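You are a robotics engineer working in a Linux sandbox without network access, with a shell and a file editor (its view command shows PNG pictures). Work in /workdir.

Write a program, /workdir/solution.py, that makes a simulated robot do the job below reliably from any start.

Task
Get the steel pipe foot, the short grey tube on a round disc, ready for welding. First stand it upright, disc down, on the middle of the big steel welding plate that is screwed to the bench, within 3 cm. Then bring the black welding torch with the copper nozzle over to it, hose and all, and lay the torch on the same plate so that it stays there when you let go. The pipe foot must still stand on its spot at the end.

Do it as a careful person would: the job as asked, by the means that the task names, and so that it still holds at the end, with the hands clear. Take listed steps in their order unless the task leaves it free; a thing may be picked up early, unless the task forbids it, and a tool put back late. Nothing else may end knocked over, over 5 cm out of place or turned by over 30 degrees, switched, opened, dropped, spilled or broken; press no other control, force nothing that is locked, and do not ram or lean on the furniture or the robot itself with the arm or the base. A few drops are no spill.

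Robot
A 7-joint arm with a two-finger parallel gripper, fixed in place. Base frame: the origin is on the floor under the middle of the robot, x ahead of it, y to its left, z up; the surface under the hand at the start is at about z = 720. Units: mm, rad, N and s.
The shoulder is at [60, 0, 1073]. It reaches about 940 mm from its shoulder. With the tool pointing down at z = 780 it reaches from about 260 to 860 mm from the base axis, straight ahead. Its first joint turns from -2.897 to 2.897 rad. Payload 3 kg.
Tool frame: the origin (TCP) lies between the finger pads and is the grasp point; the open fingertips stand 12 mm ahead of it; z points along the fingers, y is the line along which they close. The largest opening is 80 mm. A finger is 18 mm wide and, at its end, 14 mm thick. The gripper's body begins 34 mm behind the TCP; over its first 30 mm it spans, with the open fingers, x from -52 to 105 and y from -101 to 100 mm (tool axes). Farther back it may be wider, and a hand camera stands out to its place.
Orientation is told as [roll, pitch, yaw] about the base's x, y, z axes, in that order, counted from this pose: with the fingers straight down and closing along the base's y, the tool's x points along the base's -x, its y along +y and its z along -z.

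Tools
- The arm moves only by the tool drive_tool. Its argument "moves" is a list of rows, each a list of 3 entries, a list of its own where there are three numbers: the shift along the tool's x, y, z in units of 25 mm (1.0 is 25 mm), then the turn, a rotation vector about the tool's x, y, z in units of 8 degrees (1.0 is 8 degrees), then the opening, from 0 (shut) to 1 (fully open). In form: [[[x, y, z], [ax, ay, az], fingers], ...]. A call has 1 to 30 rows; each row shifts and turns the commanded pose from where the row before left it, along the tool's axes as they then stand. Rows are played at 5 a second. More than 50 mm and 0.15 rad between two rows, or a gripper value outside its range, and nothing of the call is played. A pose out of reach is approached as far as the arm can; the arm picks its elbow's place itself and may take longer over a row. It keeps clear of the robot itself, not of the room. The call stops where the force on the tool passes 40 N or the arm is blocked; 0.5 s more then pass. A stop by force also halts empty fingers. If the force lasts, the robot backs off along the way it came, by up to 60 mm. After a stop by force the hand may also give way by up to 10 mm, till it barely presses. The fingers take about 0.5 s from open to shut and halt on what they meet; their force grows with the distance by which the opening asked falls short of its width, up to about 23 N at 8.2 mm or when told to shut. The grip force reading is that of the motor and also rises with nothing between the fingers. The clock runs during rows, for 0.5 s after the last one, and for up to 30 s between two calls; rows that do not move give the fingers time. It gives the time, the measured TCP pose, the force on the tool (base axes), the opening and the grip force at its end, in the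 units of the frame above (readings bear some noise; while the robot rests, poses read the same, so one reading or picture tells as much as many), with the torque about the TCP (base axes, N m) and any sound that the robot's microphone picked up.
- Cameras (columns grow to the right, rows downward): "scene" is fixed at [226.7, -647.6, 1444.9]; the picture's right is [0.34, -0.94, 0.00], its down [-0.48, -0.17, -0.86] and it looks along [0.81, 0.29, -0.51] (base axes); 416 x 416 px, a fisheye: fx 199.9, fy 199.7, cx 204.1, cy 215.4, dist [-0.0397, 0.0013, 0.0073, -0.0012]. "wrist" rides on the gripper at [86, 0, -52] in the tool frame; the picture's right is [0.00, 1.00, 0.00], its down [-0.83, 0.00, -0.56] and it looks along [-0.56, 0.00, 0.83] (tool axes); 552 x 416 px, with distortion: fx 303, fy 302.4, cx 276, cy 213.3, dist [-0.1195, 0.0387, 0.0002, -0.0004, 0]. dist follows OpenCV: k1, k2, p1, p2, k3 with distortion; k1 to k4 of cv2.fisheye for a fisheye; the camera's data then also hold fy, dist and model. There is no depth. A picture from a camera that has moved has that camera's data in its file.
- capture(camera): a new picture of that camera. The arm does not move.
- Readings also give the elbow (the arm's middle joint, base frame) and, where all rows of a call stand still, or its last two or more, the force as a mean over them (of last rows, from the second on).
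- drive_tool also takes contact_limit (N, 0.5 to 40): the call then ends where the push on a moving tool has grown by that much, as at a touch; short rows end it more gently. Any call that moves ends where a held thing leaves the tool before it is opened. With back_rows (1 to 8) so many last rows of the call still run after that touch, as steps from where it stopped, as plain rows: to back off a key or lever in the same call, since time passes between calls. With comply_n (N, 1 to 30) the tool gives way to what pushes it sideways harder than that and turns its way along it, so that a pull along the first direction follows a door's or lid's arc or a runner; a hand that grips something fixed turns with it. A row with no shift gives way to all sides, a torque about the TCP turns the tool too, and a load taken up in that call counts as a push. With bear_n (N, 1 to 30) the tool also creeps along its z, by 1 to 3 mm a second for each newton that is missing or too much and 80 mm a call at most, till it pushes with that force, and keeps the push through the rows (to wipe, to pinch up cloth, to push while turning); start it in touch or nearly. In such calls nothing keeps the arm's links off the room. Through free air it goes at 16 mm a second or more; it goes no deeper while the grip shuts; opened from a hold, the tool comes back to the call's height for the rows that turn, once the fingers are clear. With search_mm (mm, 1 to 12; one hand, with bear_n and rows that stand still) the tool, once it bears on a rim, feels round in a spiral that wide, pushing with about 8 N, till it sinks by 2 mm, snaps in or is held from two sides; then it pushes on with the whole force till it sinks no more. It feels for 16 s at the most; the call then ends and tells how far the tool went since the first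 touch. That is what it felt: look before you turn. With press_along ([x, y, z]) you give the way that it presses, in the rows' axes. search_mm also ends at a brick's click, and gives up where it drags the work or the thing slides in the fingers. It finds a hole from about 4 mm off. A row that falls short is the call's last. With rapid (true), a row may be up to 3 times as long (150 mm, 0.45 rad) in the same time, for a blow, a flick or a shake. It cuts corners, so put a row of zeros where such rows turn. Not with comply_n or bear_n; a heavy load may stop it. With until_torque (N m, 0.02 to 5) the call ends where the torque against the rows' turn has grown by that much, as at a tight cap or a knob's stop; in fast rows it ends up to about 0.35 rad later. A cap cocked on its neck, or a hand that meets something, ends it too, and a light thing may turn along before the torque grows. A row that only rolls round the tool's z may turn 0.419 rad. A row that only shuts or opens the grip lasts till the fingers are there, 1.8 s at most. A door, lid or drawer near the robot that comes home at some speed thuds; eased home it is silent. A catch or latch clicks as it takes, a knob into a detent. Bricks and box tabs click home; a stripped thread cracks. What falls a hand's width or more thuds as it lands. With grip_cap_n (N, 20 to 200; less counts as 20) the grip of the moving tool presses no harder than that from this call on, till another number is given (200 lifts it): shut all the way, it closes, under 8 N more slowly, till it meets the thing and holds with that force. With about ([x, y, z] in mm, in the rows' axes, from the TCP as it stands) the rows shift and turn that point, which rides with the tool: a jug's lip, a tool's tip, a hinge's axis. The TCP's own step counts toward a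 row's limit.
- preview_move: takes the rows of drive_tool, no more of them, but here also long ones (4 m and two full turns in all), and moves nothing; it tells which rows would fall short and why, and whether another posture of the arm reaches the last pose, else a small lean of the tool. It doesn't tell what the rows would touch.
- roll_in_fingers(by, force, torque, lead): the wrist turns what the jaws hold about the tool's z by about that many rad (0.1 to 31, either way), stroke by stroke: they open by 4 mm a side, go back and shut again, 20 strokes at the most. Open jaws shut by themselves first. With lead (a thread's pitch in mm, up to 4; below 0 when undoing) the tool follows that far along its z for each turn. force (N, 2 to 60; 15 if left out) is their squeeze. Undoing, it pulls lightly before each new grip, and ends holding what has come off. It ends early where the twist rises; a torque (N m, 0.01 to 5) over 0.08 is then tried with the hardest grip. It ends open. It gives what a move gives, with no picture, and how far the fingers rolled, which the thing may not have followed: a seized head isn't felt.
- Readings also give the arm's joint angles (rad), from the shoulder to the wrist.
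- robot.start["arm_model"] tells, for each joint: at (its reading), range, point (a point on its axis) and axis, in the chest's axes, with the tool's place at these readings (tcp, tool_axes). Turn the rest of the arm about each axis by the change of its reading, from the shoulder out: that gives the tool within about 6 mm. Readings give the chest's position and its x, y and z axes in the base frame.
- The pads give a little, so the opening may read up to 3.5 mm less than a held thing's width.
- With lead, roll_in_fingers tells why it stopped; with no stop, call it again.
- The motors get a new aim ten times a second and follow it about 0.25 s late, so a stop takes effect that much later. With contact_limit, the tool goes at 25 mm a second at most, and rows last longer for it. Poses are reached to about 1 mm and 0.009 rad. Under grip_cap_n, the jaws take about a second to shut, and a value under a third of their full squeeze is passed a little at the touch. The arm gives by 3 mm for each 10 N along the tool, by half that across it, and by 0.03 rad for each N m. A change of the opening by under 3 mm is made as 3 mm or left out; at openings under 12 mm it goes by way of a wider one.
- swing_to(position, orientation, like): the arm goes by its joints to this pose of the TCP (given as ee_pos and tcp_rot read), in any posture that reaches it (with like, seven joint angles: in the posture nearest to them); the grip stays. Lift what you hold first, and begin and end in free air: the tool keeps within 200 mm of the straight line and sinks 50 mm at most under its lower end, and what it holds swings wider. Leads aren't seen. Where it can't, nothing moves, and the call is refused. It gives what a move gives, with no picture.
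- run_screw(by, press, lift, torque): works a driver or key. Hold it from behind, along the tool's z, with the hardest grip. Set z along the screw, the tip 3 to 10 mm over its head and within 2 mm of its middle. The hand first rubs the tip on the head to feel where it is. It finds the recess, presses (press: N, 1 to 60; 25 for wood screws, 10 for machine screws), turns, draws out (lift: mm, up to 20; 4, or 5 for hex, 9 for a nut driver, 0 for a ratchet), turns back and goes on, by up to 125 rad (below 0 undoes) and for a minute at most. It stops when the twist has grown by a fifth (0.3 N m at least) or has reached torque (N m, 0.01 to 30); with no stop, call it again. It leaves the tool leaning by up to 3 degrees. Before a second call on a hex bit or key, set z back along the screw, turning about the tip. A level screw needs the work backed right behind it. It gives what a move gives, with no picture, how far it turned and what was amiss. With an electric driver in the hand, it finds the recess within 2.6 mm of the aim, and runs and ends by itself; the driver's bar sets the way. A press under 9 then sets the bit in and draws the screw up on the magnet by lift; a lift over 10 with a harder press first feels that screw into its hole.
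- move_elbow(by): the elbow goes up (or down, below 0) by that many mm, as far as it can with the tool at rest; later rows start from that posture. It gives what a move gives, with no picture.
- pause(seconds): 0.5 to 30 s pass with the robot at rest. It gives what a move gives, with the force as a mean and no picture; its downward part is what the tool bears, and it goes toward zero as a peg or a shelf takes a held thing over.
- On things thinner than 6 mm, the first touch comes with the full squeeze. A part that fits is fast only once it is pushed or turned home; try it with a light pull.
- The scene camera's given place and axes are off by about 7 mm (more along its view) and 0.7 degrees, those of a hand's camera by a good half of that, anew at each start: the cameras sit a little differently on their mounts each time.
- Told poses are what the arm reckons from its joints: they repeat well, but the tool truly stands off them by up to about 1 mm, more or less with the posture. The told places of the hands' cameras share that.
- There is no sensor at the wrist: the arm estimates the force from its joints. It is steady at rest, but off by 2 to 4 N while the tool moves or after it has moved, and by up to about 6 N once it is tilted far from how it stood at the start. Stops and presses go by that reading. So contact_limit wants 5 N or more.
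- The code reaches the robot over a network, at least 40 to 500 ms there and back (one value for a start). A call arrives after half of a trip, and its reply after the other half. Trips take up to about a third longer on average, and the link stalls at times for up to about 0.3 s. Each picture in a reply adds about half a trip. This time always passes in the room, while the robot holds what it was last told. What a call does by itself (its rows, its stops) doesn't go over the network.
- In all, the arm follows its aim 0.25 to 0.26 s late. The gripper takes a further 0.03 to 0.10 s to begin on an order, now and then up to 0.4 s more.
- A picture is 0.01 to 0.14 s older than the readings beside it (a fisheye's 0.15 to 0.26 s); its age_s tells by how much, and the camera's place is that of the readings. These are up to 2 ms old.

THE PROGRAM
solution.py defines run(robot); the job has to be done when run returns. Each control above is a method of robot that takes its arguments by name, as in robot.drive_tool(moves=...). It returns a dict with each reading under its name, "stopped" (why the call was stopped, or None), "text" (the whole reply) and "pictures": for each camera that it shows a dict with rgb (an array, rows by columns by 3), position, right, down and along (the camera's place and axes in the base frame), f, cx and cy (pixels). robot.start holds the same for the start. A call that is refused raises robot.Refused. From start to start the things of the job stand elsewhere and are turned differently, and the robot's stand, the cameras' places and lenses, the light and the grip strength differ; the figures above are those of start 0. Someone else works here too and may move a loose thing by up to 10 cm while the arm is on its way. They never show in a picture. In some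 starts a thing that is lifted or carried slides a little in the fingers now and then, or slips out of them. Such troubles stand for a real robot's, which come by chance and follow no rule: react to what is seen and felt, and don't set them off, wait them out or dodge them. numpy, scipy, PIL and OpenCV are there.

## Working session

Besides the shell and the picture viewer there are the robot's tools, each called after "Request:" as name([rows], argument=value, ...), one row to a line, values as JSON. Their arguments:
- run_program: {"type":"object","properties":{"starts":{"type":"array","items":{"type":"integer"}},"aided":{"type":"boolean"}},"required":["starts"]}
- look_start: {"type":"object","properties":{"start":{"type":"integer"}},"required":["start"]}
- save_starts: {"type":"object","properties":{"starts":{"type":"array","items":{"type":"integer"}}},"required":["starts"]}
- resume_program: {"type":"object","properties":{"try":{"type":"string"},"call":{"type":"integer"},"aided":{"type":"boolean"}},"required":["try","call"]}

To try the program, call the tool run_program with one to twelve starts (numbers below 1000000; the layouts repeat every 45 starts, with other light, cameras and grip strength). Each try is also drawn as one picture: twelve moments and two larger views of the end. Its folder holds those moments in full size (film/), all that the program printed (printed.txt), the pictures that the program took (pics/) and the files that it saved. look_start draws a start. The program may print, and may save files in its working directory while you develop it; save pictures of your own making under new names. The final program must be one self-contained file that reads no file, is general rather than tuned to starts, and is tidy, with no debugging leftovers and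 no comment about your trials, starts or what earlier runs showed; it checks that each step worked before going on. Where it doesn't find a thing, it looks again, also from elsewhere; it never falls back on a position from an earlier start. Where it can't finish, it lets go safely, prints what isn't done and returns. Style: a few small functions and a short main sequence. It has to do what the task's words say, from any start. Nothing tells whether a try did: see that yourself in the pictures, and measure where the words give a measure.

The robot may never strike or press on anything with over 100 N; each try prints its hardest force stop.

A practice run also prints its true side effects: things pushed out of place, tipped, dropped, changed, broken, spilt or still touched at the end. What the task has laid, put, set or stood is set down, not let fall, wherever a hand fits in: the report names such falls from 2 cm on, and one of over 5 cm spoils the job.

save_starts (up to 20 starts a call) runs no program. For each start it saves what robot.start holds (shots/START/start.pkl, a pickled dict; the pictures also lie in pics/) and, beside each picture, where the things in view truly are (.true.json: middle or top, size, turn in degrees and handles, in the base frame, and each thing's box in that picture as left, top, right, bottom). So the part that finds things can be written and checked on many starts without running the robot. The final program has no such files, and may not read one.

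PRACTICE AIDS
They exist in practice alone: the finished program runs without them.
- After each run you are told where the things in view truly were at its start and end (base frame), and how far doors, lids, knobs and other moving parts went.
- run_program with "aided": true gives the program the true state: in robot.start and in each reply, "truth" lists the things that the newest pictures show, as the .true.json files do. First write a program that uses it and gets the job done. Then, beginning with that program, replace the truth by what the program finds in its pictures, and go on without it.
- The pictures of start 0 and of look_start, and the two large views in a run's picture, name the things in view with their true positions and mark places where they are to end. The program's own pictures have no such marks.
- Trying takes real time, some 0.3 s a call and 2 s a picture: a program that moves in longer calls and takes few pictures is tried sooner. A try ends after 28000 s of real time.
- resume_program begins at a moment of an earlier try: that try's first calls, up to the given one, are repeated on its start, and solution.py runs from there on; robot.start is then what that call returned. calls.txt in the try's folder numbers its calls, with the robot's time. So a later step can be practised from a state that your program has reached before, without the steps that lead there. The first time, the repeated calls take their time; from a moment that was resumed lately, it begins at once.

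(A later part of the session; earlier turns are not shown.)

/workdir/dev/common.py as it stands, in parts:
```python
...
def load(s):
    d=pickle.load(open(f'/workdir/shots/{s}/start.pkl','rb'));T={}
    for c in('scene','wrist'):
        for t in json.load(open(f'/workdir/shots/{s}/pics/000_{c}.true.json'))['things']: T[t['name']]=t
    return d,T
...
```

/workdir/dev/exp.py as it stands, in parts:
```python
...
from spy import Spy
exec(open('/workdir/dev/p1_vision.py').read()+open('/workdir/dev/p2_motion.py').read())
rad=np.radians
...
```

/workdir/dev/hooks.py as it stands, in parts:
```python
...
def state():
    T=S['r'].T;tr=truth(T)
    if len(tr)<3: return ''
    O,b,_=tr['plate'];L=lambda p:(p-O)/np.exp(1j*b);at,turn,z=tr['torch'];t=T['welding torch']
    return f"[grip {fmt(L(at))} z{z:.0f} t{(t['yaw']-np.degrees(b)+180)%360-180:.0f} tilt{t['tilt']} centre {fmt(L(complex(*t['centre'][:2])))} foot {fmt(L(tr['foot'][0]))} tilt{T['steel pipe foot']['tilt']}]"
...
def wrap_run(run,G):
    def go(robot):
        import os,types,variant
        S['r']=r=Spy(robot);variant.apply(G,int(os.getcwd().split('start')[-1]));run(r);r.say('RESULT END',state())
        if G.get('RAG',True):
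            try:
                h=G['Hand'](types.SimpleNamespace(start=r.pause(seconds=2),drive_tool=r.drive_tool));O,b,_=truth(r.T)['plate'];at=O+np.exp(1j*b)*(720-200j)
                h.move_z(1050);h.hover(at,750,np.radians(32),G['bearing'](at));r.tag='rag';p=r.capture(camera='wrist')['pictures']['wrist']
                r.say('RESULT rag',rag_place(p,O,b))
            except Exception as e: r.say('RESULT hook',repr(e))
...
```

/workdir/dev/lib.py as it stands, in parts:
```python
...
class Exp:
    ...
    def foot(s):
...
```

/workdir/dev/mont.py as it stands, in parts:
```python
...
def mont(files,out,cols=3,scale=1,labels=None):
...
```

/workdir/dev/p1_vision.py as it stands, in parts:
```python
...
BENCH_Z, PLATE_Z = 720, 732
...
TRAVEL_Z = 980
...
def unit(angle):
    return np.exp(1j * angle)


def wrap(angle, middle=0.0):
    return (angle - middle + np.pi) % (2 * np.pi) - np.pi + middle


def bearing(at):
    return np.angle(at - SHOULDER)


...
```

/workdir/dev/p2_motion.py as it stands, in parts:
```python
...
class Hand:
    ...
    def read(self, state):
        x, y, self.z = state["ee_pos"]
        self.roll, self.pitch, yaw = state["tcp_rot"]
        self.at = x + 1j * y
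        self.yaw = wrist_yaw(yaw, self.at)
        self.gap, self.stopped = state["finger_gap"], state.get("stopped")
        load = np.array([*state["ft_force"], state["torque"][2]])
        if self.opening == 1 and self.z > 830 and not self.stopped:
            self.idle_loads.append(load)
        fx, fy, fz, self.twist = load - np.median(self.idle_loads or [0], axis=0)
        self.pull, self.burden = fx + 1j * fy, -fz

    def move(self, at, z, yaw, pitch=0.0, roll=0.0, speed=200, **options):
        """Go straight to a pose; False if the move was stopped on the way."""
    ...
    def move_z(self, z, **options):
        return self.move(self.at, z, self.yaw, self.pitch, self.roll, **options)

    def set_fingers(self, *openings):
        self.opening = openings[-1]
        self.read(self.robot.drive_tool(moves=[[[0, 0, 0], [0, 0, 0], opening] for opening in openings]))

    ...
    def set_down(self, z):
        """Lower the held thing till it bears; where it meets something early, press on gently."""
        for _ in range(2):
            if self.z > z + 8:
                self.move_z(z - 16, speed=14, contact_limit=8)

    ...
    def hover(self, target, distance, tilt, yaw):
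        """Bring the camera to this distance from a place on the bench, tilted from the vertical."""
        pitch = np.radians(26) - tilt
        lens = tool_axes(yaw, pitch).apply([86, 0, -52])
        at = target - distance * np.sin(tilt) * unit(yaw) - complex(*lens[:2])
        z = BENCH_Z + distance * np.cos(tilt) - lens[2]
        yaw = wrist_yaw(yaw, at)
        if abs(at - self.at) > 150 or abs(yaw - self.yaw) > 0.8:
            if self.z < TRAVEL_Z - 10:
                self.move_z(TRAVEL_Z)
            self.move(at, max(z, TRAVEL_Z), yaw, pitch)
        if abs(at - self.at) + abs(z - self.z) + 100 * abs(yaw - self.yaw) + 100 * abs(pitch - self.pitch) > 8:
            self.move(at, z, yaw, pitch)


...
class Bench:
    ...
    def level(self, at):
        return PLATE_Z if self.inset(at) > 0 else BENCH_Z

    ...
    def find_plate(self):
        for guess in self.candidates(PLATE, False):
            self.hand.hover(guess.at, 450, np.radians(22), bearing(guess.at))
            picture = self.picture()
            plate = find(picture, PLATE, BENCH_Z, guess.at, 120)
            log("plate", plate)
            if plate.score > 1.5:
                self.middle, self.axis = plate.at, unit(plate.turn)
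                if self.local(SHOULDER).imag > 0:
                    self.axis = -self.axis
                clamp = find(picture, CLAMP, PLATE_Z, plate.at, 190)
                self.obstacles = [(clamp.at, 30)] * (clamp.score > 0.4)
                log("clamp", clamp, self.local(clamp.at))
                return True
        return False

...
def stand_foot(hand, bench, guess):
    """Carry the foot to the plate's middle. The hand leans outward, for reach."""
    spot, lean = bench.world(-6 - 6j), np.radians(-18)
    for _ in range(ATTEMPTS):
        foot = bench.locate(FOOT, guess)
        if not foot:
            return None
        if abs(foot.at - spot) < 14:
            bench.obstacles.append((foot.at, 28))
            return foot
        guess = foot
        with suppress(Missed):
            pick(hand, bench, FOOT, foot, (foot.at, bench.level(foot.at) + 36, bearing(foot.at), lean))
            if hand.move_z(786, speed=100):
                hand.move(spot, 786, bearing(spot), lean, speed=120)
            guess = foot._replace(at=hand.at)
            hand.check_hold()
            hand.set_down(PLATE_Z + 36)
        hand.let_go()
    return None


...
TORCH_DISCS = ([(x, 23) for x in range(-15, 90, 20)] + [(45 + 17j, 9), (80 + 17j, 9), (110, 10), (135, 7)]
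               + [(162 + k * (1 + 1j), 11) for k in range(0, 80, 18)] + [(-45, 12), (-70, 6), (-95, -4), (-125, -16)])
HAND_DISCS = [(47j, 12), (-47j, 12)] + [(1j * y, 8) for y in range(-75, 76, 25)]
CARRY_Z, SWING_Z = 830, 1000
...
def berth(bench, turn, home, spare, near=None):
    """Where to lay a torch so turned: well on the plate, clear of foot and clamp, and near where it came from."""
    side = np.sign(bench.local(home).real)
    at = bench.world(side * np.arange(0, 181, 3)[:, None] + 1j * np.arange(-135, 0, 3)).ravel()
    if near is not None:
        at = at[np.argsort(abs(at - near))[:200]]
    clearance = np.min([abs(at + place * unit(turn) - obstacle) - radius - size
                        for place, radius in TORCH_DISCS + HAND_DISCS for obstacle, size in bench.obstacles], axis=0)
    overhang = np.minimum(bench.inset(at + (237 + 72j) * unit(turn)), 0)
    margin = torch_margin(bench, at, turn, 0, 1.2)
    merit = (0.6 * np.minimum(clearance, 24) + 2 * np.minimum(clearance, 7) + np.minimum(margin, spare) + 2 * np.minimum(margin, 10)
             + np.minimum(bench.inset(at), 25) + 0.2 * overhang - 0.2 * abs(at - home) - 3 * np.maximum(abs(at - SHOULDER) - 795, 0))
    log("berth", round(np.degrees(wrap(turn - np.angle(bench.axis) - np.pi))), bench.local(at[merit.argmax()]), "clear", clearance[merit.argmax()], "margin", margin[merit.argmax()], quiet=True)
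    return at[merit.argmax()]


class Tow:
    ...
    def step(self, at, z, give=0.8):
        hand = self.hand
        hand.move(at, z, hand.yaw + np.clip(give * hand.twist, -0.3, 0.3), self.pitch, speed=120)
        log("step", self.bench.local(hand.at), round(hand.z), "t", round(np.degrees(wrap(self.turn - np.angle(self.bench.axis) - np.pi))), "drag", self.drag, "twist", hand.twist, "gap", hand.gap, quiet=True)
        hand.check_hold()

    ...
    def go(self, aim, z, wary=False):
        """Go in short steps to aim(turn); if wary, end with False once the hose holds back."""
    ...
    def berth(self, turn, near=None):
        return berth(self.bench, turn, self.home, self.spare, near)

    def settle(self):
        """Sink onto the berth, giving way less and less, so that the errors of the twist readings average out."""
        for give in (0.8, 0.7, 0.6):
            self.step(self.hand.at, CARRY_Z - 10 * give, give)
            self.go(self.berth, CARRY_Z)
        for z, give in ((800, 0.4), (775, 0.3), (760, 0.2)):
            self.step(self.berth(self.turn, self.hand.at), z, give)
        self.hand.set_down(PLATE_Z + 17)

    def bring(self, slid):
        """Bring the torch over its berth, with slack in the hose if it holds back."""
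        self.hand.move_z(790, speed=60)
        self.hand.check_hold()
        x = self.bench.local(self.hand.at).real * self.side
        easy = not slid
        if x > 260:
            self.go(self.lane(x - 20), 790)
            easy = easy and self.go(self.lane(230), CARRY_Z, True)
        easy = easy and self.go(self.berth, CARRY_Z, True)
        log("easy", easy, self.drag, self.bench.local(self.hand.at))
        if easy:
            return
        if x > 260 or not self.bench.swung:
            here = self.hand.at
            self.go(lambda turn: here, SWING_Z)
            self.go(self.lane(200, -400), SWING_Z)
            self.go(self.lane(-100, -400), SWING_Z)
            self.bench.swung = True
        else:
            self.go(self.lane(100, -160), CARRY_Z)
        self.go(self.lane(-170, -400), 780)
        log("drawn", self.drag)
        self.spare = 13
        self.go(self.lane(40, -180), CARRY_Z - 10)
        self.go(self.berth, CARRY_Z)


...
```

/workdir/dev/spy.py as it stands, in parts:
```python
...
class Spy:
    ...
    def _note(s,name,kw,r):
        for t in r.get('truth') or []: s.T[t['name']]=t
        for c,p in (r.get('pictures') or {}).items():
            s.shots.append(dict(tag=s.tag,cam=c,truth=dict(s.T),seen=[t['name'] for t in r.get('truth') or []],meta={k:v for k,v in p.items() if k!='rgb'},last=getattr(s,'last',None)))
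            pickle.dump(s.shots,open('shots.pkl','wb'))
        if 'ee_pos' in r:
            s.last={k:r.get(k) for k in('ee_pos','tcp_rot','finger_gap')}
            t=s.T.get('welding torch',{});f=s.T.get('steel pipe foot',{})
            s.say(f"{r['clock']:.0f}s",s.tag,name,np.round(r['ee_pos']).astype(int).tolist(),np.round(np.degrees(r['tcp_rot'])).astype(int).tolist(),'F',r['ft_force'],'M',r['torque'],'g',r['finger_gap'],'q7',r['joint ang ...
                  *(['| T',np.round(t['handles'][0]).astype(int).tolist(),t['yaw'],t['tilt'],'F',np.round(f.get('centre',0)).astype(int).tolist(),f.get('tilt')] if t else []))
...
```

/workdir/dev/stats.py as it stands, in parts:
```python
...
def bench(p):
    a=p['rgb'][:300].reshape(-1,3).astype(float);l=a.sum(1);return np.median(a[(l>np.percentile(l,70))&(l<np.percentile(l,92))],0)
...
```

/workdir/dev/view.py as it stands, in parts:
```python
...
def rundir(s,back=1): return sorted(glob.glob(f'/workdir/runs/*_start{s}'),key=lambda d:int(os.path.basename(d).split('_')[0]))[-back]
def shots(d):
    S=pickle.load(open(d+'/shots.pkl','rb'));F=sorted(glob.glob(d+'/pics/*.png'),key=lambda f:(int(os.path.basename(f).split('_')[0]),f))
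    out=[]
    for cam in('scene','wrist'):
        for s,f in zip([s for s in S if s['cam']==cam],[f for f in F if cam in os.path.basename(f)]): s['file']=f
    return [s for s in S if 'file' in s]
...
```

```bash
cd /workdir/dev; sed -i 's/s\/ foot (-\\?\[0-9\],-\\?\[0-9\])\/\//s\/ foot (-\\?1\\?[0-9],-\\?1\\?[0-9])\/\//' res; ./res 11 12 17 23 24 26 28 30 31 32
```

```text
== 11: END [grip (477,-344) z720 t-123 centre (494,-264) foot (8,-26) tilt109];rag (15,5) a3; el1104
== 12: [grip (332,-178) z720 t63];easy False 6.9 (262,-222);drawn 21.5;laid (158,-24) 750 t 42 2.1 -0.11 33.9;margin 9.6;END [grip (158,-27) t41 centre (121,-100)];rag (-8,-1) a4; el1149
== 17: [grip (288,-133) z722 t157 tilt2];easy False 10.0 (176,-123);drawn 6.7;laid (107,-32) 765 t 78 2.5 -0.06 33.8;margin -77 [grip (190,-47) z736 t102 tilt9 centre (235,-115)];easy False 2.0 (183,-50);drawn 7.7;laid (120,-33) 763 t 80 3.3 -0.10 33.8;margin -83 [grip (194,-44) z736 t102 tilt8 centre (240,-111)];easy False 2.1 (187,-47);drawn 5.7;laid (104,-32) 762 t 78 3.4 0.09 33.8;margin -83 [grip (193,-51) z735 t104 tilt8 centre (240,-117)];easy False 1.6 (185,-54);drawn 8.2;laid (138,-36) 752 t 73 -0.07 0.19 33.8;margin -2.6 [grip (147,-35) z739 t77 tilt13 centre (158,-116)];END [grip (147,-35) z739 t77 tilt13 centre (158,-116)];rag (182,107) a31; el1126
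== 23: [grip (470,-220) z720 t-43];easy False 4.1 (230,-130);drawn 4.7;laid (156,-48) 749 t -42 -0.42 0.07 33.9;margin 18.0;END [grip (153,-44) t-42 centre (76,-14)];rag (-16,25) a13; el1171
== 24: [grip (462,-300) z720 t-114];easy True 0.32 (135,-122);laid (132,-123) 751 t -80 -0.74 -0.09 33.9;margin 22.6;END [grip (134,-122) z734 t-81 tilt9 centre (94,-52)];rag (1,5) a3; el1175
== 26: [grip (600,-278) z720 t5];easy False 4.6 (282,-130);drawn 4.4;laid (163,-126) 752 t -26 1.1 0.18 33.9;margin 12.9;END [grip (164,-123) t-25 centre (82,-117)];rag (-33,-3) a1; el1125
== 28: [grip (384,-143) z720 t154];easy True 0.21 (92,-35);laid (104,-28) 754 t 81 -2.5 0.29 34.0;margin 16.3;END [grip (117,-29) z737 t84 tilt20 centre (136,-108)];rag (5,-6) a3; el1148
== 30: [grip (430,-251) z720 t-54];easy False 4.0 (156,-108);drawn 3.5;laid (159,-30) 750 t -37 1.4 -0.16 34.0;margin 6.5;END [grip (165,-31) t-41 centre (88,-2)];rag (10,67) a-45; el1112
== 31: [grip (485,-281) z720 t28];easy False 5.8 (283,-136);drawn 5.8;laid (163,-90) 749 t -3 0.60 -0.07 34.0;margin 8.2;END [grip (170,-93) t-3 centre (93,-118)];rag (-37,4) a0; el1124
== 32: [grip (616,-218) z720 t-82];slipped Blocked (493,-158) 942 [grip (616,-218) z720 t-82 centre (576,-147)];[grip (616,-218) z720 t-82];slipped Blocked (502,-160) 912 [grip (616,-218) z720 t-82 centre (576,-147)];[grip (616,-218) z720 t-82];slipped Blocked (505,-161) 904 [grip (616,-218) z720 t-82 centre (576,-147)];[grip (616,-218) z720 t-82];slipped Blocked (507,-162) 897 [grip (616,-218) z720 t-82 centre (576,-147)];[grip (616,-218) z720 t-82];slipped Blocked (510,-162) 889 [grip (616,-218) z720 t-82 centre (576,-147)];[grip (616,-218) z720 t-82];slipped Blocked (510,-162) 882 [grip (616,-218) z720 t-82 centre (576,-147)];[grip (616,-218) z720 t-82];slipped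 Blocked (515,-165) 870 [grip (616,-218) z720 t-82 centre (576,-147)];[grip (616,-218) z720 t-82];slipped Blocked (516,-165) 871 [grip (616,-218) z720 t-82 centre (576,-147)];[grip (616,-218) z720 t-82];slipped Blocked (517,-157) 834 [grip (616,-218) z720 t-82 centre (576,-147)];[grip (616,-218) z720 t-82];slipped Blocked (517,-150) 838 [grip (616,-218) z720 t-82 centre (576,-147)]; el1029
```

```bash
cd /workdir/dev; n=$(grep -n "RESULT margin" ../runs/031_start32/log.txt | sed -n 1p | cut -d: -f1); ./lg 32 $((n-6)) $((n+8)) | grep -v "capture" | sed 's/ M \[[^]]*\]//;s/| T .*//' | cut -c1-170; echo; grep -n "left the tool" ../runs/031_start11/log.txt | sed 's/ M \[[^]]*\]//;s/ q7.*| T .* F \[/| F [/'; ./steps 17 1 50
```

```text
56s   [719,79,902] [0,0,7] F [0.2,1.2,-1.8] g 80 q7 -0.574 el 1197   
RESULT glance foot s2.53 err(-10,-4)
58s   [719,79,980] [0,0,7] F [-0.4,0.9,-0.9] g 80 q7 -0.538 el 1228   
62s   [594,-392,980] [0,15,7] F [0.2,0.7,0.2] g 80 q7 -1.257 el 1158   
62s   [594,-392,980] [0,15,7] F [0.1,0.7,0.2] g 80 q7 -1.257 el 1158   
RESULT glance torch s3.02 err(-12,-0)-1
RESULT margin -465 [grip (616,-218) z720 t-82 tilt0 centre (576,-147) foot (-4,-3) tilt0]
RESULT cover 0.00
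64s   [593,-394,978] [0,15,7] F [-0.9,-0.2,-0.3] g 80 q7 -1.278 el 1153   
64s   [592,-396,974] [0,14,7] F [0.1,-0.4,-0.6] g 80 q7 -1.292 el 1146   
RESULT glance torch s3.02 err(-11,-1)0
66s   [591,-400,966] [0,14,7] F [-0.1,0.6,1.3] g 80 q7 -1.283 el 1155   
68s   [589,-403,958] [0,13,8] F [-1.0,-0.5,0.0] g 80 q7 -1.321 el 1135   
69s   [587,-407,949] [0,12,8] F [0.3,-0.1,-0.6] g 80 q7 -1.328 el 1147   
71s   [584,-412,942] [0,11,8] F [-0.8,0.6,0.0] g 80 q7 -1.365 el 1124   

26:40s  drive_tool [458, 430, 786] [0, -18, 46] F [1.1, -1.0, 0.7] g 0.0| F [424, 378, 747] 0
39:59s  drive_tool [488, 471, 786] [0, -18, 47] F [1.0, -1.0, -0.9] g 0.0| F [455, 412, 747] 0
(260,-130) 790 t 151 2.8 -0.10;(231,-138) 829 t 145 6.2 -0.60;(176,-123) 830 t 128 10.0 -0.97;easy False 10.0 (176,-123);(172,-122) 890 t 112 3.0 -0.28;(173,-123) 950 t 99 2.8 -0.13;(176,-123) 1000 t 93 2.4 -0.26;(180,-182) 1001 t 82 1.6 0.09;(186,-243) 1000 t 86 1.1 0.15;(192,-302) 1001 t 93 2.3 0.02;(197,-362) 1001 t 94 1.6 0.19;(200,-400) 1000 t 102 4.1 -0.06;(141,-400) 998 t 98 6.6 -0.43;(80,-402) 998 t 82 7.1 -0.18;(20,-401) 999 t 74 5.1 -0.07;(-39,-401) 999 t 70 6.6 -0.14;(-99,-401) 1000 t 64 6.2 -0.02;(-100,-399) 999 t 63 6.2 0.07;(-118,-400) 943 t 66 6.9 0.01;(-135,-400) 886 t 66 6.7 0.09;(-154,-400) 829 t 71 6.1 -0.15;(-169,-401) 779 t 64 6.7 0.23;(-125,-363) 789 t 74 6.6 -0.10;(-77,-327) 797 t 70 3.7 0.20;(-31,-292) 806 t 79 4.0 -0.08;(20,-259) 817 t 76 3.7 0.05;(40,-242) 820 t 78 2.5 -0.08;(57,-185) 822 t 75 3.2 0.11;(87,-133) 824 t 79 1.5 0.17;(99,-74) 827 t 86 4.9 -0.27;(106,-33) 830 t 75 2.5 -0.01;(105,-32) 822 t 74 0.71 0.19;(141,-39) 830 t 83 0.85 0.06;(141,-40) 823 t 85 2.5 0.07;(111,-33) 829 t 87 6.1 -0.55;(109,-33) 825 t 72 2.0 0.11;(138,-33) 830 t 77 0.99 0.10;(137,-43) 801 t 79 0.49 0.08;(119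,-33) 775 t 80 3.3 -0.06;(106,-33) 764 t 79 5.1 -0.27;laid (107,-32) 765 t 78 2.5 -0.06 33.8 ;easy False 2.0 (183,-50);(160,-104) 801 t 99 0.78 -0.03 gap 35.7;(138,-158) 813 t 98 2.7 -0.01 gap 35.7;(115,-212) 823 t 96 4.5 -0.20 gap 35.7;(100,-249) 830 t 88 2.7 -0.06 gap 35.7;(50,-278) 820 t 85 5.7 -0.18 gap 35.7;(-2,-308) 810 t 77 5.0 -0.14 gap 35.7;(-53,-336) 800 t 70 6.3 0.00 gap 35.7;(-105,-365) 791 t 70 4.5 -0.14 gap 35.7;
```

```bash
cd /workdir/dev; grep -n " 6[24]\.[0-9] s" ../runs/031_start32/calls.txt; cat > variant.py <<'EOF'
def apply(G,start):
    import hooks,numpy as np
    r=hooks.S['r'];unit=G['unit']
    if r.start['clock']>1:
        print(r.start['text'][:900]);h=G['Hand'](r)
        x=r.drive_tool(moves=[[[-.5,-1,0],[0,0,0],1]]*3);print(x['stopped'],x['text'][:900])
        print(r.preview_move(moves=[[[-1.5,-3,0],[0,0,0],1]])['text'][:700])
        x=r.move_elbow(by=200);print(x['text'][:700])
        x=r.drive_tool(moves=[[[-.5,-1,0],[0,0,0],1]]*3);print(x['stopped'],x['text'][:900])
        G['RAG']=False;G['Bench'].find_plate=lambda s:False
EOF
```

```text
35:35 62.3 s drive_tool
36:36 62.4 s capture
38:38 64.3 s drive_tool
39:39 64.4 s capture
```

Request:
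resume_program(try="031_start32", call=38)

```text
start 32: the program ran to its end; ended at 67 s after 4 calls; force stops 0; side effects: none; picture: runs/032_start32/film.png
truly, at the start (base frame, mm): steel pipe foot middle [420.0, -134.0, 747.0], turned 34.0 degrees; welding plate top [750.0, 90.0, 732.0], turned -90.0 degrees; welding torch middle [613.0, -496.0, 735.0], turned -172.0 degrees
truly, at the end (base frame, mm): steel pipe foot middle [757.0, 84.0, 759.0], turned 65.0 degrees; welding plate top [750.0, 90.0, 732.0], turned -90.0 degrees; welding torch middle [613.0, -496.0, 735.0], turned -172.0 degrees; torch trigger middle [594.0, -507.0, 735.0], slid to -0.0 (shut 0.0, open 5.0); bench grinder start button middle [772.0, -399.0, 765.0], slid to -0.0 (shut 0.0, open 5.0); bench grinder stop button middle [772.0, -443.0, 765.0], slid to -0.0 (shut 0.0, open 5.0); drive wheel middle [850.0, -315.0, 850.0], turned to 0.0 degrees (shut 0.0, open 360.0); earth lead middle [755.0, -452.0, 728.0]
truly, parts that move: torch trigger slides from 0 (shut) to 5 (open) mm: -0 at the start, -0 to -0 on the way, -0 at the end; drive wheel turns from 0 (shut) to 360 (open) degrees: 0 at the start, 0 to 0 on the way, 0 at the end; bench grinder stop button slides from 0 (shut) to 5 (open) mm: -0 at the start, -0 to -0 on the way, -0 at the end; bench grinder start button slides from 0 (shut) to 5 (open) mm: -0 at the start, -0 to -0 on the way, -0 at the end
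clock: 64.3
ee_pos: [592.0, -396.2, 974.0]
tcp_rot: [-0.004, 0.251, 0.126]
ft_force: [0.1, -0.4, -0.6]
torque: [0.28, 0.21, -0.03]
finger_gap: 80.0
grip_force: 0.0
joint angles: [-2.854, -1.339, 1.564, 1.429, 1.1, 1.679, -1.292]
elbow: [378.0, 8.0, 1146.0]
out of reach, approached as far as the arm can: row 1 (row 1: joint 1 at its end (1 is at the shoulder); short by 30.0 mm and 0.035 rad)
joints allow a turn about the tool's z of: [3.316, -2.269]
chest position: [-0.1, -0.0, 1073.1]
chest axes: [[1.0, 0.0, 0.0], [0.0, 1.0, 0.0], [0.0, 0.0, 1.0]]
None clock: 65.1
ee_pos: [592.1, -396.2, 973.9]
tcp_rot: [-0.005, 0.251, 0.126]
ft_force: [0.1, -0.5, -0.8]
torque: [0.3, 0.21, -0.01]
finger_gap: 80.0
grip_force: 0.1
joint angles: [-2.854, -1.339, 1.564, 1.429, 1.1, 1.677, -1.292]
elbow: [378.0, 8.0, 1146.0]
out of reach, approached as far as the arm can: row 1 (row 1: joint 1 at its end (1 is at the shoulder); short by 28.0 mm and 0.0 rad)
joints allow a turn about the tool's z of: [3.316, -2.269]
chest position: [-0.1, -0.0, 1073.1]
chest axes: [[1.0, 0.0, 0.0], [0.0, 1.0, 0.0], [0.0, 0.0, 1.0]]
would fall short: row 1 (row 1: joint 1 at its end (1 is at the shoulder); short by 84.0 mm and 0.0 rad; another posture of the arm reaches the last pose)
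clock: 66.1
ee_pos: [592.1, -396.3, 974.0]
tcp_rot: [-0.004, 0.251, 0.126]
ft_force: [-0.4, 0.1, 0.9]
torque: [0.06, 0.1, 0.08]
finger_gap: 80.0
grip_force: 0.1
joint angles: [-2.855, -1.276, 1.623, 1.435, 1.031, 1.632, -1.271]
elbow: [375.0, 6.9, 1161.1]
out of reach, approached as far as the arm can: row 1
chest position: [-0.1, -0.0, 1073.1]
chest axes: [[1.0, 0.0, 0.0], [0.0, 1.0, 0.0], [0.0, 0.0, 1.0]]
None clock: 66.9
ee_pos: [592.1, -396.3, 973.9]
tcp_rot: [-0.004, 0.251, 0.126]
ft_force: [-0.3, 0.1, 0.9]
torque: [0.08, 0.1, 0.08]
finger_gap: 80.0
grip_force: 0.2
joint angles: [-2.855, -1.278, 1.623, 1.435, 1.031, 1.632, -1.271]
elbow: [374.9, 7.0, 1160.1]
out of reach, approached as far as the arm can: row 1 (row 1: joint 1 at its end (1 is at the shoulder); short by 28.0 mm and 0.0 rad)
joints allow a turn about the tool's z of: [3.316, -2.269]
chest position: [-0.1, -0.0, 1073.1]
chest axes: [[1.0, 0.0, 0.0], [0.0, 1.0, 0.0], [0.0, 0.0, 1.0]]
Not done: the welding plate was not found; foot and torch are untouched.
```

```bash
cd /workdir/dev; sed -n '22,54p' ../runs/031_start11/log.txt | grep -v "capture\|glance" | sed 's/drive_tool//;s/, /,/g;s/ M \[[^]]*\]//;s/ q7.* el [0-9]*//;s/| T .* F \[/| F [/;s/the commanded pose is//;s/stopped in//;s/the force on the tool//' | cut -c1-130 | grep -v "90[0-9]\]\|880\]"
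```

```text
36s   [386,312,757] [0,-18,44] F [-0.3,0.6,0.9] g 80.0   | F [378,315,747] 0
37s   [386,312,757] [0,-18,44] F [0.9,1.1,0.5] g 32.6   | F [383,309,748] 0
38s   [385,312,786] [0,-18,44] F [-0.2,0.4,-1.9] g 32.6   | F [383,309,777] 0
40s   [458,430,786] [0,-18,46] F [1.1,-1.0,0.7] g 0.0  row 6: the held thing left the tool;    | F [424,378,747] 0
41s   [458,430,786] [0,-18,46] F [0.5,-0.6,0.6] g 80.0   | F [424,378,747] 0
51s   [420,363,811] [0,-18,45] F [0.8,-1.0,0.9] g 80.0   | F [424,378,747] 0
56s   [433,376,757] [0,-18,45] F [0.4,-0.4,0.3] g 80.0   | F [424,378,747] 0
57s   [433,375,757] [0,-18,45] F [0.6,0.7,1.3] g 32.6   | F [429,372,748] 0
58s   [432,375,786] [0,-18,45] F [-0.6,-0.8,-1.9] g 32.6   | F [429,371,776] 0
59s   [488,471,786] [0,-18,47] F [1.0,-1.0,-0.9] g 0.0  row 5: the held thing left the tool;    | F [455,412,747] 0
61s   [488,472,786] [0,-18,47] F [0.5,-0.6,-1.1] g 80.0   | F [455,412,747] 0
72s   [451,396,812] [0,-18,45] F [0.9,1.9,-0.5] g 80.0   | F [455,412,747] 0
77s   [464,409,755] [0,-18,45] F [-0.8,0.3,0.1] g 80.0   | F [455,412,747] 0
78s   [464,409,756] [0,-18,45] F [-0.9,-0.5,-0.6] g 32.3   | F [461,406,748] 0
79s   [463,409,786] [0,-18,46] F [-0.1,0.5,-2.1] g 32.6   | F [461,406,772] 1
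81s   [558,593,786] [0,-18,50] F [-0.3,-1.7,-1.9] g 32.0   | F [538,569,770] 80
84s   [558,593,759] [0,-18,50] F [1.1,0.3,-0.4] g 32.0  row 13:  changed by as much as was ask  | F [538,569,757] 109
90s   [558,594,759] [0,-18,50] F [0.7,0.0,-0.9] g 80.0   | F [538,570,757] 109
```

```bash
cd /workdir/dev; python3 - <<'EOF'
from view import *
ims=[]
for b in (2,1):
    T=[x for x in shots(rundir(11,b)) if x['cam']=='wrist' and x['truth'].get('steel pipe foot',{}).get('tilt',0)>90]
    ims+=[x['file'] for x in T[:2]];print(T[0]['truth']['steel pipe foot'])
mont(ims,'t.png',4,.62,list('abcd'))
EOF
grep "glance foot" ../runs/031_start11/log.txt | tail -n +9 | head -6 | tr '\n' ';'; grep "glance foot" ../runs/030_start11/log.txt | tail -n +10 | head -6 | tr '\n' ';'
```

```text
{'name': 'steel pipe foot', 'centre': [410.0, 404.0, 745.0], 'size': [68.0, 68.0, 55.0], 'yaw': 89.0, 'tilt': 109, 'foot_top_z': [695.0, 794.0]}
{'name': 'steel pipe foot', 'centre': [538.0, 570.0, 757.0], 'size': [68.0, 68.0, 55.0], 'yaw': 108.0, 'tilt': 109, 'foot_top_z': [704.0, 809.0]}
RESULT glance foot s2.58 err(10,-1);RESULT glance foot s2.75 err(8,-3);RESULT glance foot s2.38 err(6,-4);RESULT glance foot s1.39 err(137,-108);RESULT glance foot s1.49 err(423,-67);RESULT glance foot s1.58 err(65,-568);RESULT glance foot s1.29 err(-57,229);RESULT glance foot s1.54 err(6,12);RESULT glance foot s1.54 err(195,-402);RESULT glance foot s1.47 err(138,363);RESULT glance foot s1.63 err(683,77);RESULT glance foot s1.81 err(499,201);
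```

View /workdir/dev/t.png

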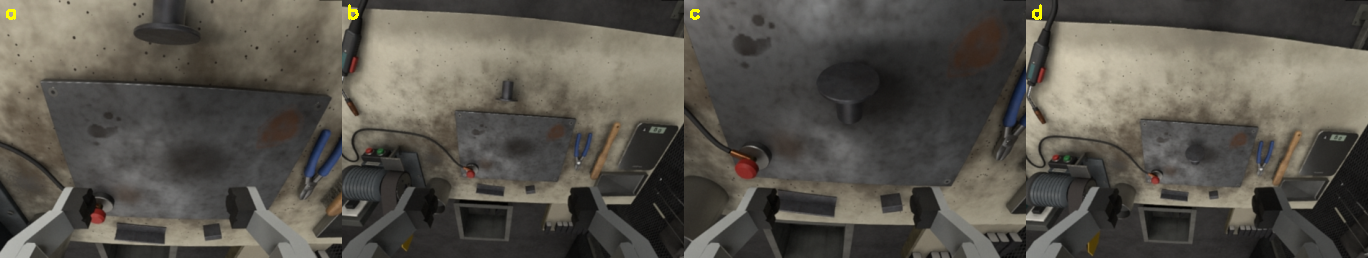

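```bash
cd /workdir/dev; python3 - <<'EOF'
from view import *
T=[x for x in shots(rundir(17)) if x['cam']=='wrist']
print([(i,round(x['last']['ee_pos'][2])) for i,x in enumerate(T) if x['last']])
mont([T[2]['file'],T[-1]['file'],T[10]['file'],T[-3]['file']],'t.png',2,.9,list('abcd'))
EOF
```

```text
[(1, 1211), (2, 1211), (3, 1210), (4, 1078), (5, 902), (6, 811), (7, 902), (8, 971), (9, 792), (10, 972), (11, 970), (12, 804), (13, 972), (14, 970), (15, 804), (16, 970), (17, 972), (18, 803), (19, 971), (20, 971), (21, 902), (22, 1314)]
```

View /workdir/dev/t.png

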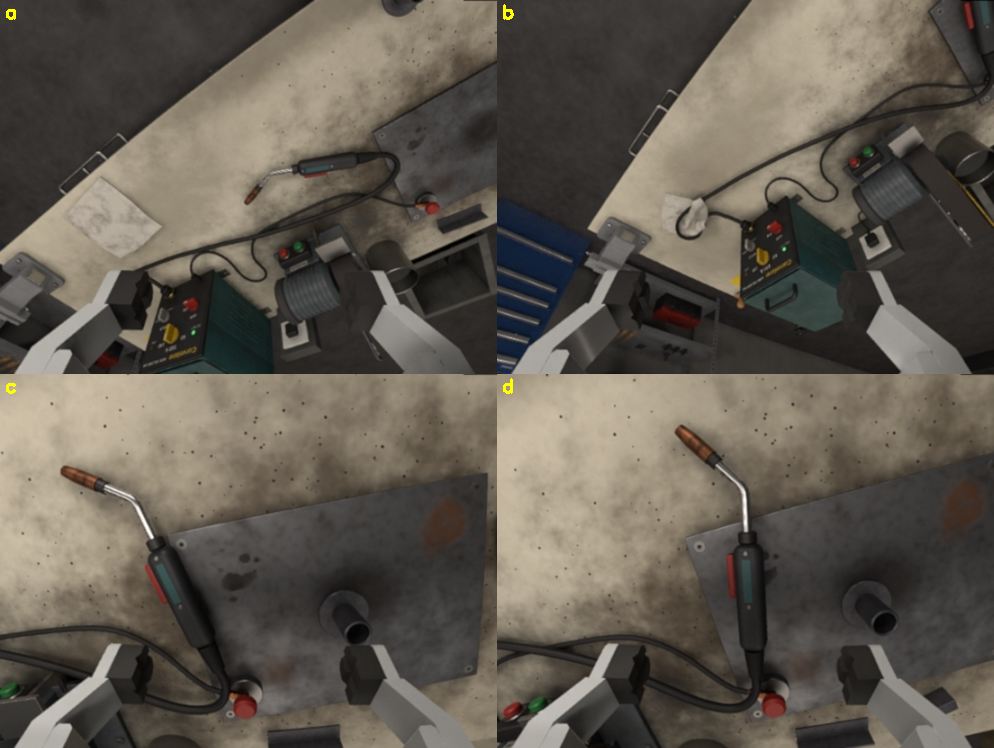

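```bash
cd /workdir/dev; echo "def apply(G,start): pass" > variant.py; python3 - <<'EOF'
import pickle,glob,numpy as np
Q=np.array([pickle.load(open(f,'rb'))['joint angles'] for f in glob.glob('/workdir/shots/*/start.pkl')]);print(len(Q),Q.min(0),Q.max(0))
s=open('spy.py').read()
s=s.replace("""'q7',r['joint angles'][6],""","""'q',','.join(f"{q:.1f}" for q in r['joint angles']),'SHORT'*('out of reach' in r['text']),""");open('spy.py','w').write(s)
s=open('p2_motion.py').read()
def rep(a,b,n=1):
    global s
    assert s.count(a)==n,(a,s.count(a)); s=s.replace(a,b)
rep("786","800",2)
rep("bench.level(foot.at) + 36","bench.level(foot.at) + 31")
rep("hand.set_down(PLATE_Z + 36)","hand.set_down(PLATE_Z + 31)")
rep('''        self.gap, self.stopped = state["finger_gap"], state.get("stopped")
''','''        self.gap, self.stopped = state["finger_gap"], state.get("stopped")
        self.elbow_aside = abs(state["joint angles"][2]) > 0.7
''')
rep('''        if abs(at - self.at) > 150 or abs(yaw - self.yaw) > 0.8:
            if self.z < TRAVEL_Z - 10:
                self.move_z(TRAVEL_Z)
            self.move(at, max(z, TRAVEL_Z), yaw, pitch)
''','''        if abs(at - self.at) > 150 or abs(yaw - self.yaw) > 0.8 or self.elbow_aside:
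            self.travel(at, max(z, TRAVEL_Z), yaw, pitch)
''')
rep('''    def set_fingers(''','''    def travel(self, at, z, yaw, pitch):
        """Cross the bench high up, by the joints, so that the arm arrives with its elbow on top."""
        if self.z < TRAVEL_Z - 10:
            self.move_z(TRAVEL_Z)
        posture = [float(bearing(at)), 0.4, 0, 1.8, 0, 0.9, float(bearing(at) - yaw)]
        try:
            self.read(self.robot.swing_to(position=[at.real, at.imag, z], orientation=[0, pitch, wrap(yaw)], like=posture))
        except self.robot.Refused as e:
            log("laid", "refused", str(e)[:150])
            self.move(at, z, yaw, pitch)

    def set_fingers(''')
rep("self.obstacles = [(clamp.at, 30)] * (clamp.score > 0.4)","self.clamp = clamp.at if clamp.score > 0.4 else 0")
rep("bench.obstacles.append((foot.at, 28))","bench.foot = foot.at")
rep('''abs(at + place * unit(turn) - obstacle) - radius - size
                        for place, radius in TORCH_DISCS + HAND_DISCS for obstacle, size in bench.obstacles], axis=0)''','''abs(at + place * unit(turn) - obstacle) - radius - 29
                        for place, radius in TORCH_DISCS + HAND_DISCS for obstacle in (bench.foot, bench.clamp)], axis=0)''')
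a=s.index("    def settle(self):");b=s.index("    def bring(")
s=s[:a]+'''    def settle(self):
        """Sink onto the berth. Giving way less and less averages out the errors of the twist readings."""
        for give in (0.8, 0.7, 0.5):
            self.step(self.hand.at, CARRY_Z - 10 * give, give)
            self.go(self.berth, CARRY_Z)
        turn, give = self.turn, 0.3
        while abs(self.berth(turn) - 120 * unit(turn) - self.bench.clamp) < 58:  # the hose would land on the clamp
            turn, give = turn - 0.09 * self.side, 0
        self.hand.move(self.berth(turn), CARRY_Z - 10, turn + self.offset, self.pitch, speed=120)
        for z in (800, 775, 760):
            self.step(self.berth(self.turn, self.hand.at), z, give)
        self.hand.set_down(PLATE_Z + 17)

'''+s[b:]
open('p2_motion.py','w').write(s)
EOF
./build; cat > qs <<'EOF'
#!/bin/bash
for s in "$@"; do d=$(ls -d /workdir/runs/*_start$s | sort -V | tail -1); python3 - $d <<'PY'
import sys,re,numpy as np
t=open(sys.argv[1]+'/log.txt').read();Q=np.array([list(map(float,m.split(','))) for m in re.findall(r' q (\S+)',t)])
print(sys.argv[1].split('start')[-1],'q3',Q[:,2].min(),Q[:,2].max(),'q7',Q[:,6].min(),Q[:,6].max(),'short',t.count('SHORT'),end=' | ')
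PY
done; echo
EOF
chmod +x qs
```

```text
52 [-0.112 -0.661 -0.536  2.11  -0.216  0.709 -0.264] [1.456 0.075 0.958 2.759 0.232 1.058 1.548]
```

Request:
run_program(starts=[32,17,28,34], aided=true)

```text
start 32: the program ran to its end; ended at 138 s after 89 calls; force stops 0; side effects: none; picture: runs/033_start32/film.png
truly, at the start (base frame, mm): steel pipe foot middle [420.0, -134.0, 747.0], turned 34.0 degrees; welding plate top [750.0, 90.0, 732.0], turned -90.0 degrees; welding torch middle [613.0, -496.0, 735.0], turned -172.0 degrees
truly, at the end (base frame, mm): steel pipe foot middle [757.0, 87.0, 759.0], turned 62.0 degrees; welding plate top [750.0, 90.0, 732.0], turned -90.0 degrees; welding torch middle [719.0, 4.0, 747.0], turned -145.0 degrees; torch trigger middle [707.0, -15.0, 747.0], slid to -0.0 (shut 0.0, open 5.0); earth magnet middle [848.0, -76.0, 755.0], turned -115.0 degrees; pliers middle [752.0, 327.0, 728.0], turned 5.0 degrees; steel lug middle [960.0, 170.0, 735.0], turned -75.0 degrees; angle iron offcut middle [975.0, 0.0, 735.0], turned -96.0 degrees
truly, parts that move: torch trigger slides from 0 (shut) to 5 (open) mm: -0 at the start, -0 to -0 on the way, -0 at the end; drive wheel turns from 0 (shut) to 360 (open) degrees: 0 at the start, 0 to 0 on the way, 0 at the end; spool lid turns from 0 (shut) to 100 (open) degrees: -0 at the start, -0 to -0 on the way, -0 at the end; bench grinder stop button slides from 0 (shut) to 5 (open) mm: -0 at the start, -0 to -0 on the way, -0 at the end; bench grinder start button slides from 0 (shut) to 5 (open) mm: -0 at the start, -0 to -0 on the way, -0 at the end; welder power switch turns from 0 (shut) to 90 (open) degrees: 90 at the start, 90 to 90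 on the way, 90 at the end; upper bench drawer slides from 0 (shut) to 360 (open) mm: 0 at the start, 0 to 0 on the way, 0 at the end; lower bench drawer slides from 0 (shut) to 360 (open) mm: 0 at the start, 0 to 0 on the way, 0 at the end

start 17: the program ran to its end; ended at 279 s after 166 calls; force stops 0; side effects: none; picture: runs/033_start17/film.png
truly, at the start (base frame, mm): steel pipe foot middle [268.0, 302.0, 747.0], turned 34.0 degrees; welding plate top [467.0, 594.0, 732.0], turned -45.0 degrees; welding torch middle [647.0, 236.0, 735.0], turned 112.0 degrees; torch trigger middle [631.0, 252.0, 736.0], slid to -0.0 (shut 0.0, open 5.0); earth magnet middle [654.0, 546.0, 755.0], turned -70.0 degrees; drive wheel middle [824.0, 378.0, 850.0], turned to 0.0 degrees (shut 0.0, open 360.0)
truly, at the end (base frame, mm): steel pipe foot middle [478.0, 593.0, 759.0], turned 44.0 degrees; welding plate top [467.0, 594.0, 732.0], turned -45.0 degrees; welding torch middle [514.0, 407.0, 744.0], turned 24.0 degrees; torch trigger middle [529.0, 423.0, 747.0], slid to -0.0 (shut 0.0, open 5.0); earth magnet middle [653.0, 547.0, 755.0], turned -70.0 degrees; steel lug middle [559.0, 799.0, 735.0], turned -30.0 degrees; pliers middle [300.0, 763.0, 728.0], turned 50.0 degrees; angle iron offcut middle [689.0, 689.0, 735.0], turned -51.0 degrees
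truly, parts that move: torch trigger slides from 0 (shut) to 5 (open) mm: -0 at the start, -0 to -0 on the way, -0 at the end; drive wheel turns from 0 (shut) to 360 (open) degrees: 0 at the start, 0 to 0 on the way, 0 at the end; bench grinder start button slides from 0 (shut) to 5 (open) mm: -0 at the start, -0 to -0 on the way, -0 at the end; bench grinder stop button slides from 0 (shut) to 5 (open) mm: -0 at the start, -0 to -0 on the way, -0 at the end

start 28: the program ran to its end; ended at 380 s after 251 calls; force stops 1, the hardest at 40 N; side effects: none; picture: runs/033_start28/film.png
truly, at the start (base frame, mm): steel pipe foot middle [261.0, 405.0, 747.0], turned 31.0 degrees; welding plate top [466.0, 665.0, 732.0], turned -45.0 degrees; welding torch middle [704.0, 230.0, 735.0], turned 109.0 degrees; torch trigger middle [689.0, 247.0, 735.0], slid to -0.0 (shut 0.0, open 5.0); earth magnet middle [653.0, 617.0, 755.0], turned -70.0 degrees; drive wheel middle [824.0, 449.0, 850.0], turned to 0.0 degrees (shut 0.0, open 360.0)
truly, at the end (base frame, mm): steel pipe foot middle [479.0, 662.0, 759.0], turned 28.0 degrees; welding plate top [466.0, 665.0, 732.0], turned -45.0 degrees; welding torch middle [522.0, 466.0, 745.0], turned 31.0 degrees; torch trigger middle [535.0, 483.0, 747.0], slid to -0.0 (shut 0.0, open 5.0); earth magnet middle [653.0, 617.0, 755.0], turned -70.0 degrees; steel lug middle [558.0, 870.0, 735.0], turned -30.0 degrees; pliers middle [300.0, 834.0, 728.0], turned 50.0 degrees; angle iron offcut middle [689.0, 760.0, 735.0], turned -51.0 degrees; drive wheel middle [824.0, 449.0, 850.0], turned to 0.0 degrees (shut 0.0, open 360.0)
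truly, parts that move: torch trigger slides from 0 (shut) to 5 (open) mm: -0 at the start, -0 to -0 on the way, -0 at the end; drive wheel turns from 0 (shut) to 360 (open) degrees: 0 at the start, 0 to 0 on the way, 0 at the end; bench grinder start button slides from 0 (shut) to 5 (open) mm: -0 at the start, -0 to -0 on the way, -0 at the end; bench grinder stop button slides from 0 (shut) to 5 (open) mm: -0 at the start, -0 to -0 on the way, -0 at the end

start 34: the program ran to its end; ended at 120 s after 65 calls; force stops 0; side effects: none; picture: runs/033_start34/film.png
truly, at the start (base frame, mm): steel pipe foot middle [484.0, 380.0, 747.0], turned 56.0 degrees; welding plate top [467.0, 665.0, 732.0], turned -45.0 degrees; welding torch middle [616.0, 159.0, 735.0], turned 65.0 degrees
truly, at the end (base frame, mm): steel pipe foot middle [471.0, 667.0, 759.0], turned 73.0 degrees; welding plate top [467.0, 665.0, 732.0], turned -45.0 degrees; welding torch middle [493.0, 505.0, 744.0], turned 10.0 degrees; torch trigger middle [512.0, 517.0, 746.0], slid to -0.0 (shut 0.0, open 5.0); earth magnet middle [654.0, 617.0, 755.0], turned -70.0 degrees; pliers middle [300.0, 834.0, 728.0], turned 50.0 degrees; steel lug middle [559.0, 870.0, 735.0], turned -30.0 degrees; angle iron offcut middle [689.0, 760.0, 735.0], turned -51.0 degrees
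truly, parts that move: drive wheel turns from 0 (shut) to 360 (open) degrees: 0 at the start, 0 to 0 on the way, 0 at the end; torch trigger slides from 0 (shut) to 5 (open) mm: -0 at the start, -0 to -0 on the way, -0 at the end; bench grinder start button slides from 0 (shut) to 5 (open) mm: -0 at the start, -0 to -0 on the way, -0 at the end; bench grinder stop button slides from 0 (shut) to 5 (open) mm: -0 at the start, -0 to -0 on the way, -0 at the end
```

```bash
cd /workdir/dev; ./res 32 17 28 34; ./qs 32 17 28 34
```

```text
== 32: [grip (616,-218) z720 t-82];easy False 3.7 (310,-194);drawn 5.0;laid (150,-83) 748 t -54 1.7 -0.11 33.9;margin 15.5;END [grip (144,-86) t-55 centre (76,-41)];hook AttributeError("'types.SimpleNamespace' object has no attribute 'Refused'"); el1156
== 17: [grip (288,-133) z722 t157 tilt2];easy False 10.8 (97,-52);drawn 6.3;laid (150,-24) 757 t 61 -0.14 0.21 33.8;margin -9.4 [grip (165,-24) z738 t69 tilt15 centre (165,-105)];easy True 2.1 (136,-27);laid (138,-30) 748 t 74 0.07 0.21 33.8;margin -4.8 [grip (148,-30) z739 t78 tilt13 centre (160,-110)];easy False 4.9 (103,-7);drawn 7.7;laid (147,-26) 745 t 62 0.78 0.27 34.6;margin -0.70 [grip (156,-28) z739 t69 tilt15 centre (155,-109)];END [grip (156,-28) z739 t69 tilt15 centre (155,-109)];hook AttributeError("'types.SimpleNamespace' object has no attribute 'Refused'"); el1191
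== 28: [grip (384,-143) z720 t154];easy True 1.7 (91,-32);laid (144,-24) 753 t 57 -0.57 0.38 34.0;[grip (229,-37) z727 t102 tilt5];easy False 0.18 (221,-36);drawn 4.2;laid (150,-28) 752 t 61 0.39 0.26 34.0;[grip (229,-34) z728 t106 tilt5];easy False -0.00 (222,-35);drawn 3.2;laid (150,-21) 752 t 58 0.99 0.45 34.0;margin -92 [grip (206,-31) z734 t96 tilt9 centre (242,-103)];easy False 0.85 (202,-29);drawn 6.9;laid (150,-21) 746 t 58 -0.21 0.33 34.0;margin -26.8 [grip (167,-30) z738 t78 tilt12 centre (180,-110)];easy False -1.7 (166,-29);drawn 5.2;laid (150,-24) 746 t 60 -1.6 0.27 35.2;margin -17.7 [grip (161,-31) z738 t76 tilt13 centre (170,-111)]; el1157
== 34: [grip (399,-201) z720 t110];easy True 1.6 (99,-33);laid (143,-24) 754 t 54 0.42 -0.02 33.8;margin 22.6;END [grip (141,-26) z737 t55 tilt14 centre (122,-105)];hook AttributeError("'types.SimpleNamespace' object has no attribute 'Refused'"); el1159
32 q3 -0.2 2.3 q7 -1.6 0.2 short 0 | 17 q3 -0.6 2.0 q7 -2.3 1.8 short 0 | 28 q3 -0.3 0.9 q7 -1.5 2.1 short 0 | 34 q3 -0.3 0.8 q7 -1.1 1.5 short 0 | 
```

```bash
cd /workdir/dev; sed -i 's/types.SimpleNamespace(start=r.pause(seconds=2),drive_tool=r.drive_tool)/types.SimpleNamespace(start=r.pause(seconds=2),drive_tool=r.drive_tool,swing_to=r.swing_to,Refused=r.Refused)/' hooks.py; grep -B1 "DETAIL step" ../runs/033_start32/log.txt | grep " q " | sed 's/ *drive_tool//;s/\] \[.* q /] /;s/ el.*//;s/, /,/g' | cut -d' ' -f2,3 | sed 's/,[^,]*,[^,]*,[^,]*,[^,]*$//' | sed -n '1~2p' | tr '\n' ';'; echo; grep -A1 -B1 "DETAIL step (\(40\|39\|41\),-2" ../runs/033_start17/log.txt | head -2 | cut -c1-60; awk '$2>126 && $2<134' ../runs/033_start17/calls.txt | tr '\n' ';'
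```

```text
[484,-516,790] -0.9,0.7,-0.0;[495,-398,804] -0.8,0.5,0.1;[524,-283,816] -0.7,0.4,0.1;[549,-229,881] -0.6,0.3,0.2;[550,-229,1000] -0.6,0.1,0.2;[445,-171,1000] -0.6,-0.3,0.1;[346,-116,1000] -0.5,-0.7,0.1;[348,5,999] -0.3,-0.8,0.3;[350,125,1000] -0.1,-0.8,0.5;[351,185,1000] -0.1,-0.7,0.7;[352,221,887] -0.2,-0.3,0.9;[352,254,778] 0.2,0.3,0.3;[438,171,796] -0.3,0.3,0.6;[522,88,811] -0.4,0.4,0.5;[568,41,820] -0.5,0.4,0.5;[652,-44,827] -0.5,0.5,0.4;[654,-70,822] -0.6,0.6,0.5;[668,-74,823] -0.6,0.6,0.4;[654,-70,824] -0.6,0.6,0.4;[660,-70,800] -0.6,0.6,0.4;[664,-71,760] -0.5,0.7,0.4;
131s  drive_tool [352, 402, 820] [0, -1, 24] F [3.0, -1.7, -
DETAIL step (40,-233) 820 t 69 drag 3.0 twist 0.18 gap 33.8
74 127.1 s drive_tool;75 128.5 s drive_tool;76 129.9 s drive_tool;77 131.1 s drive_tool;78 132.5 s drive_tool;79 133.9 s drive_tool;
```

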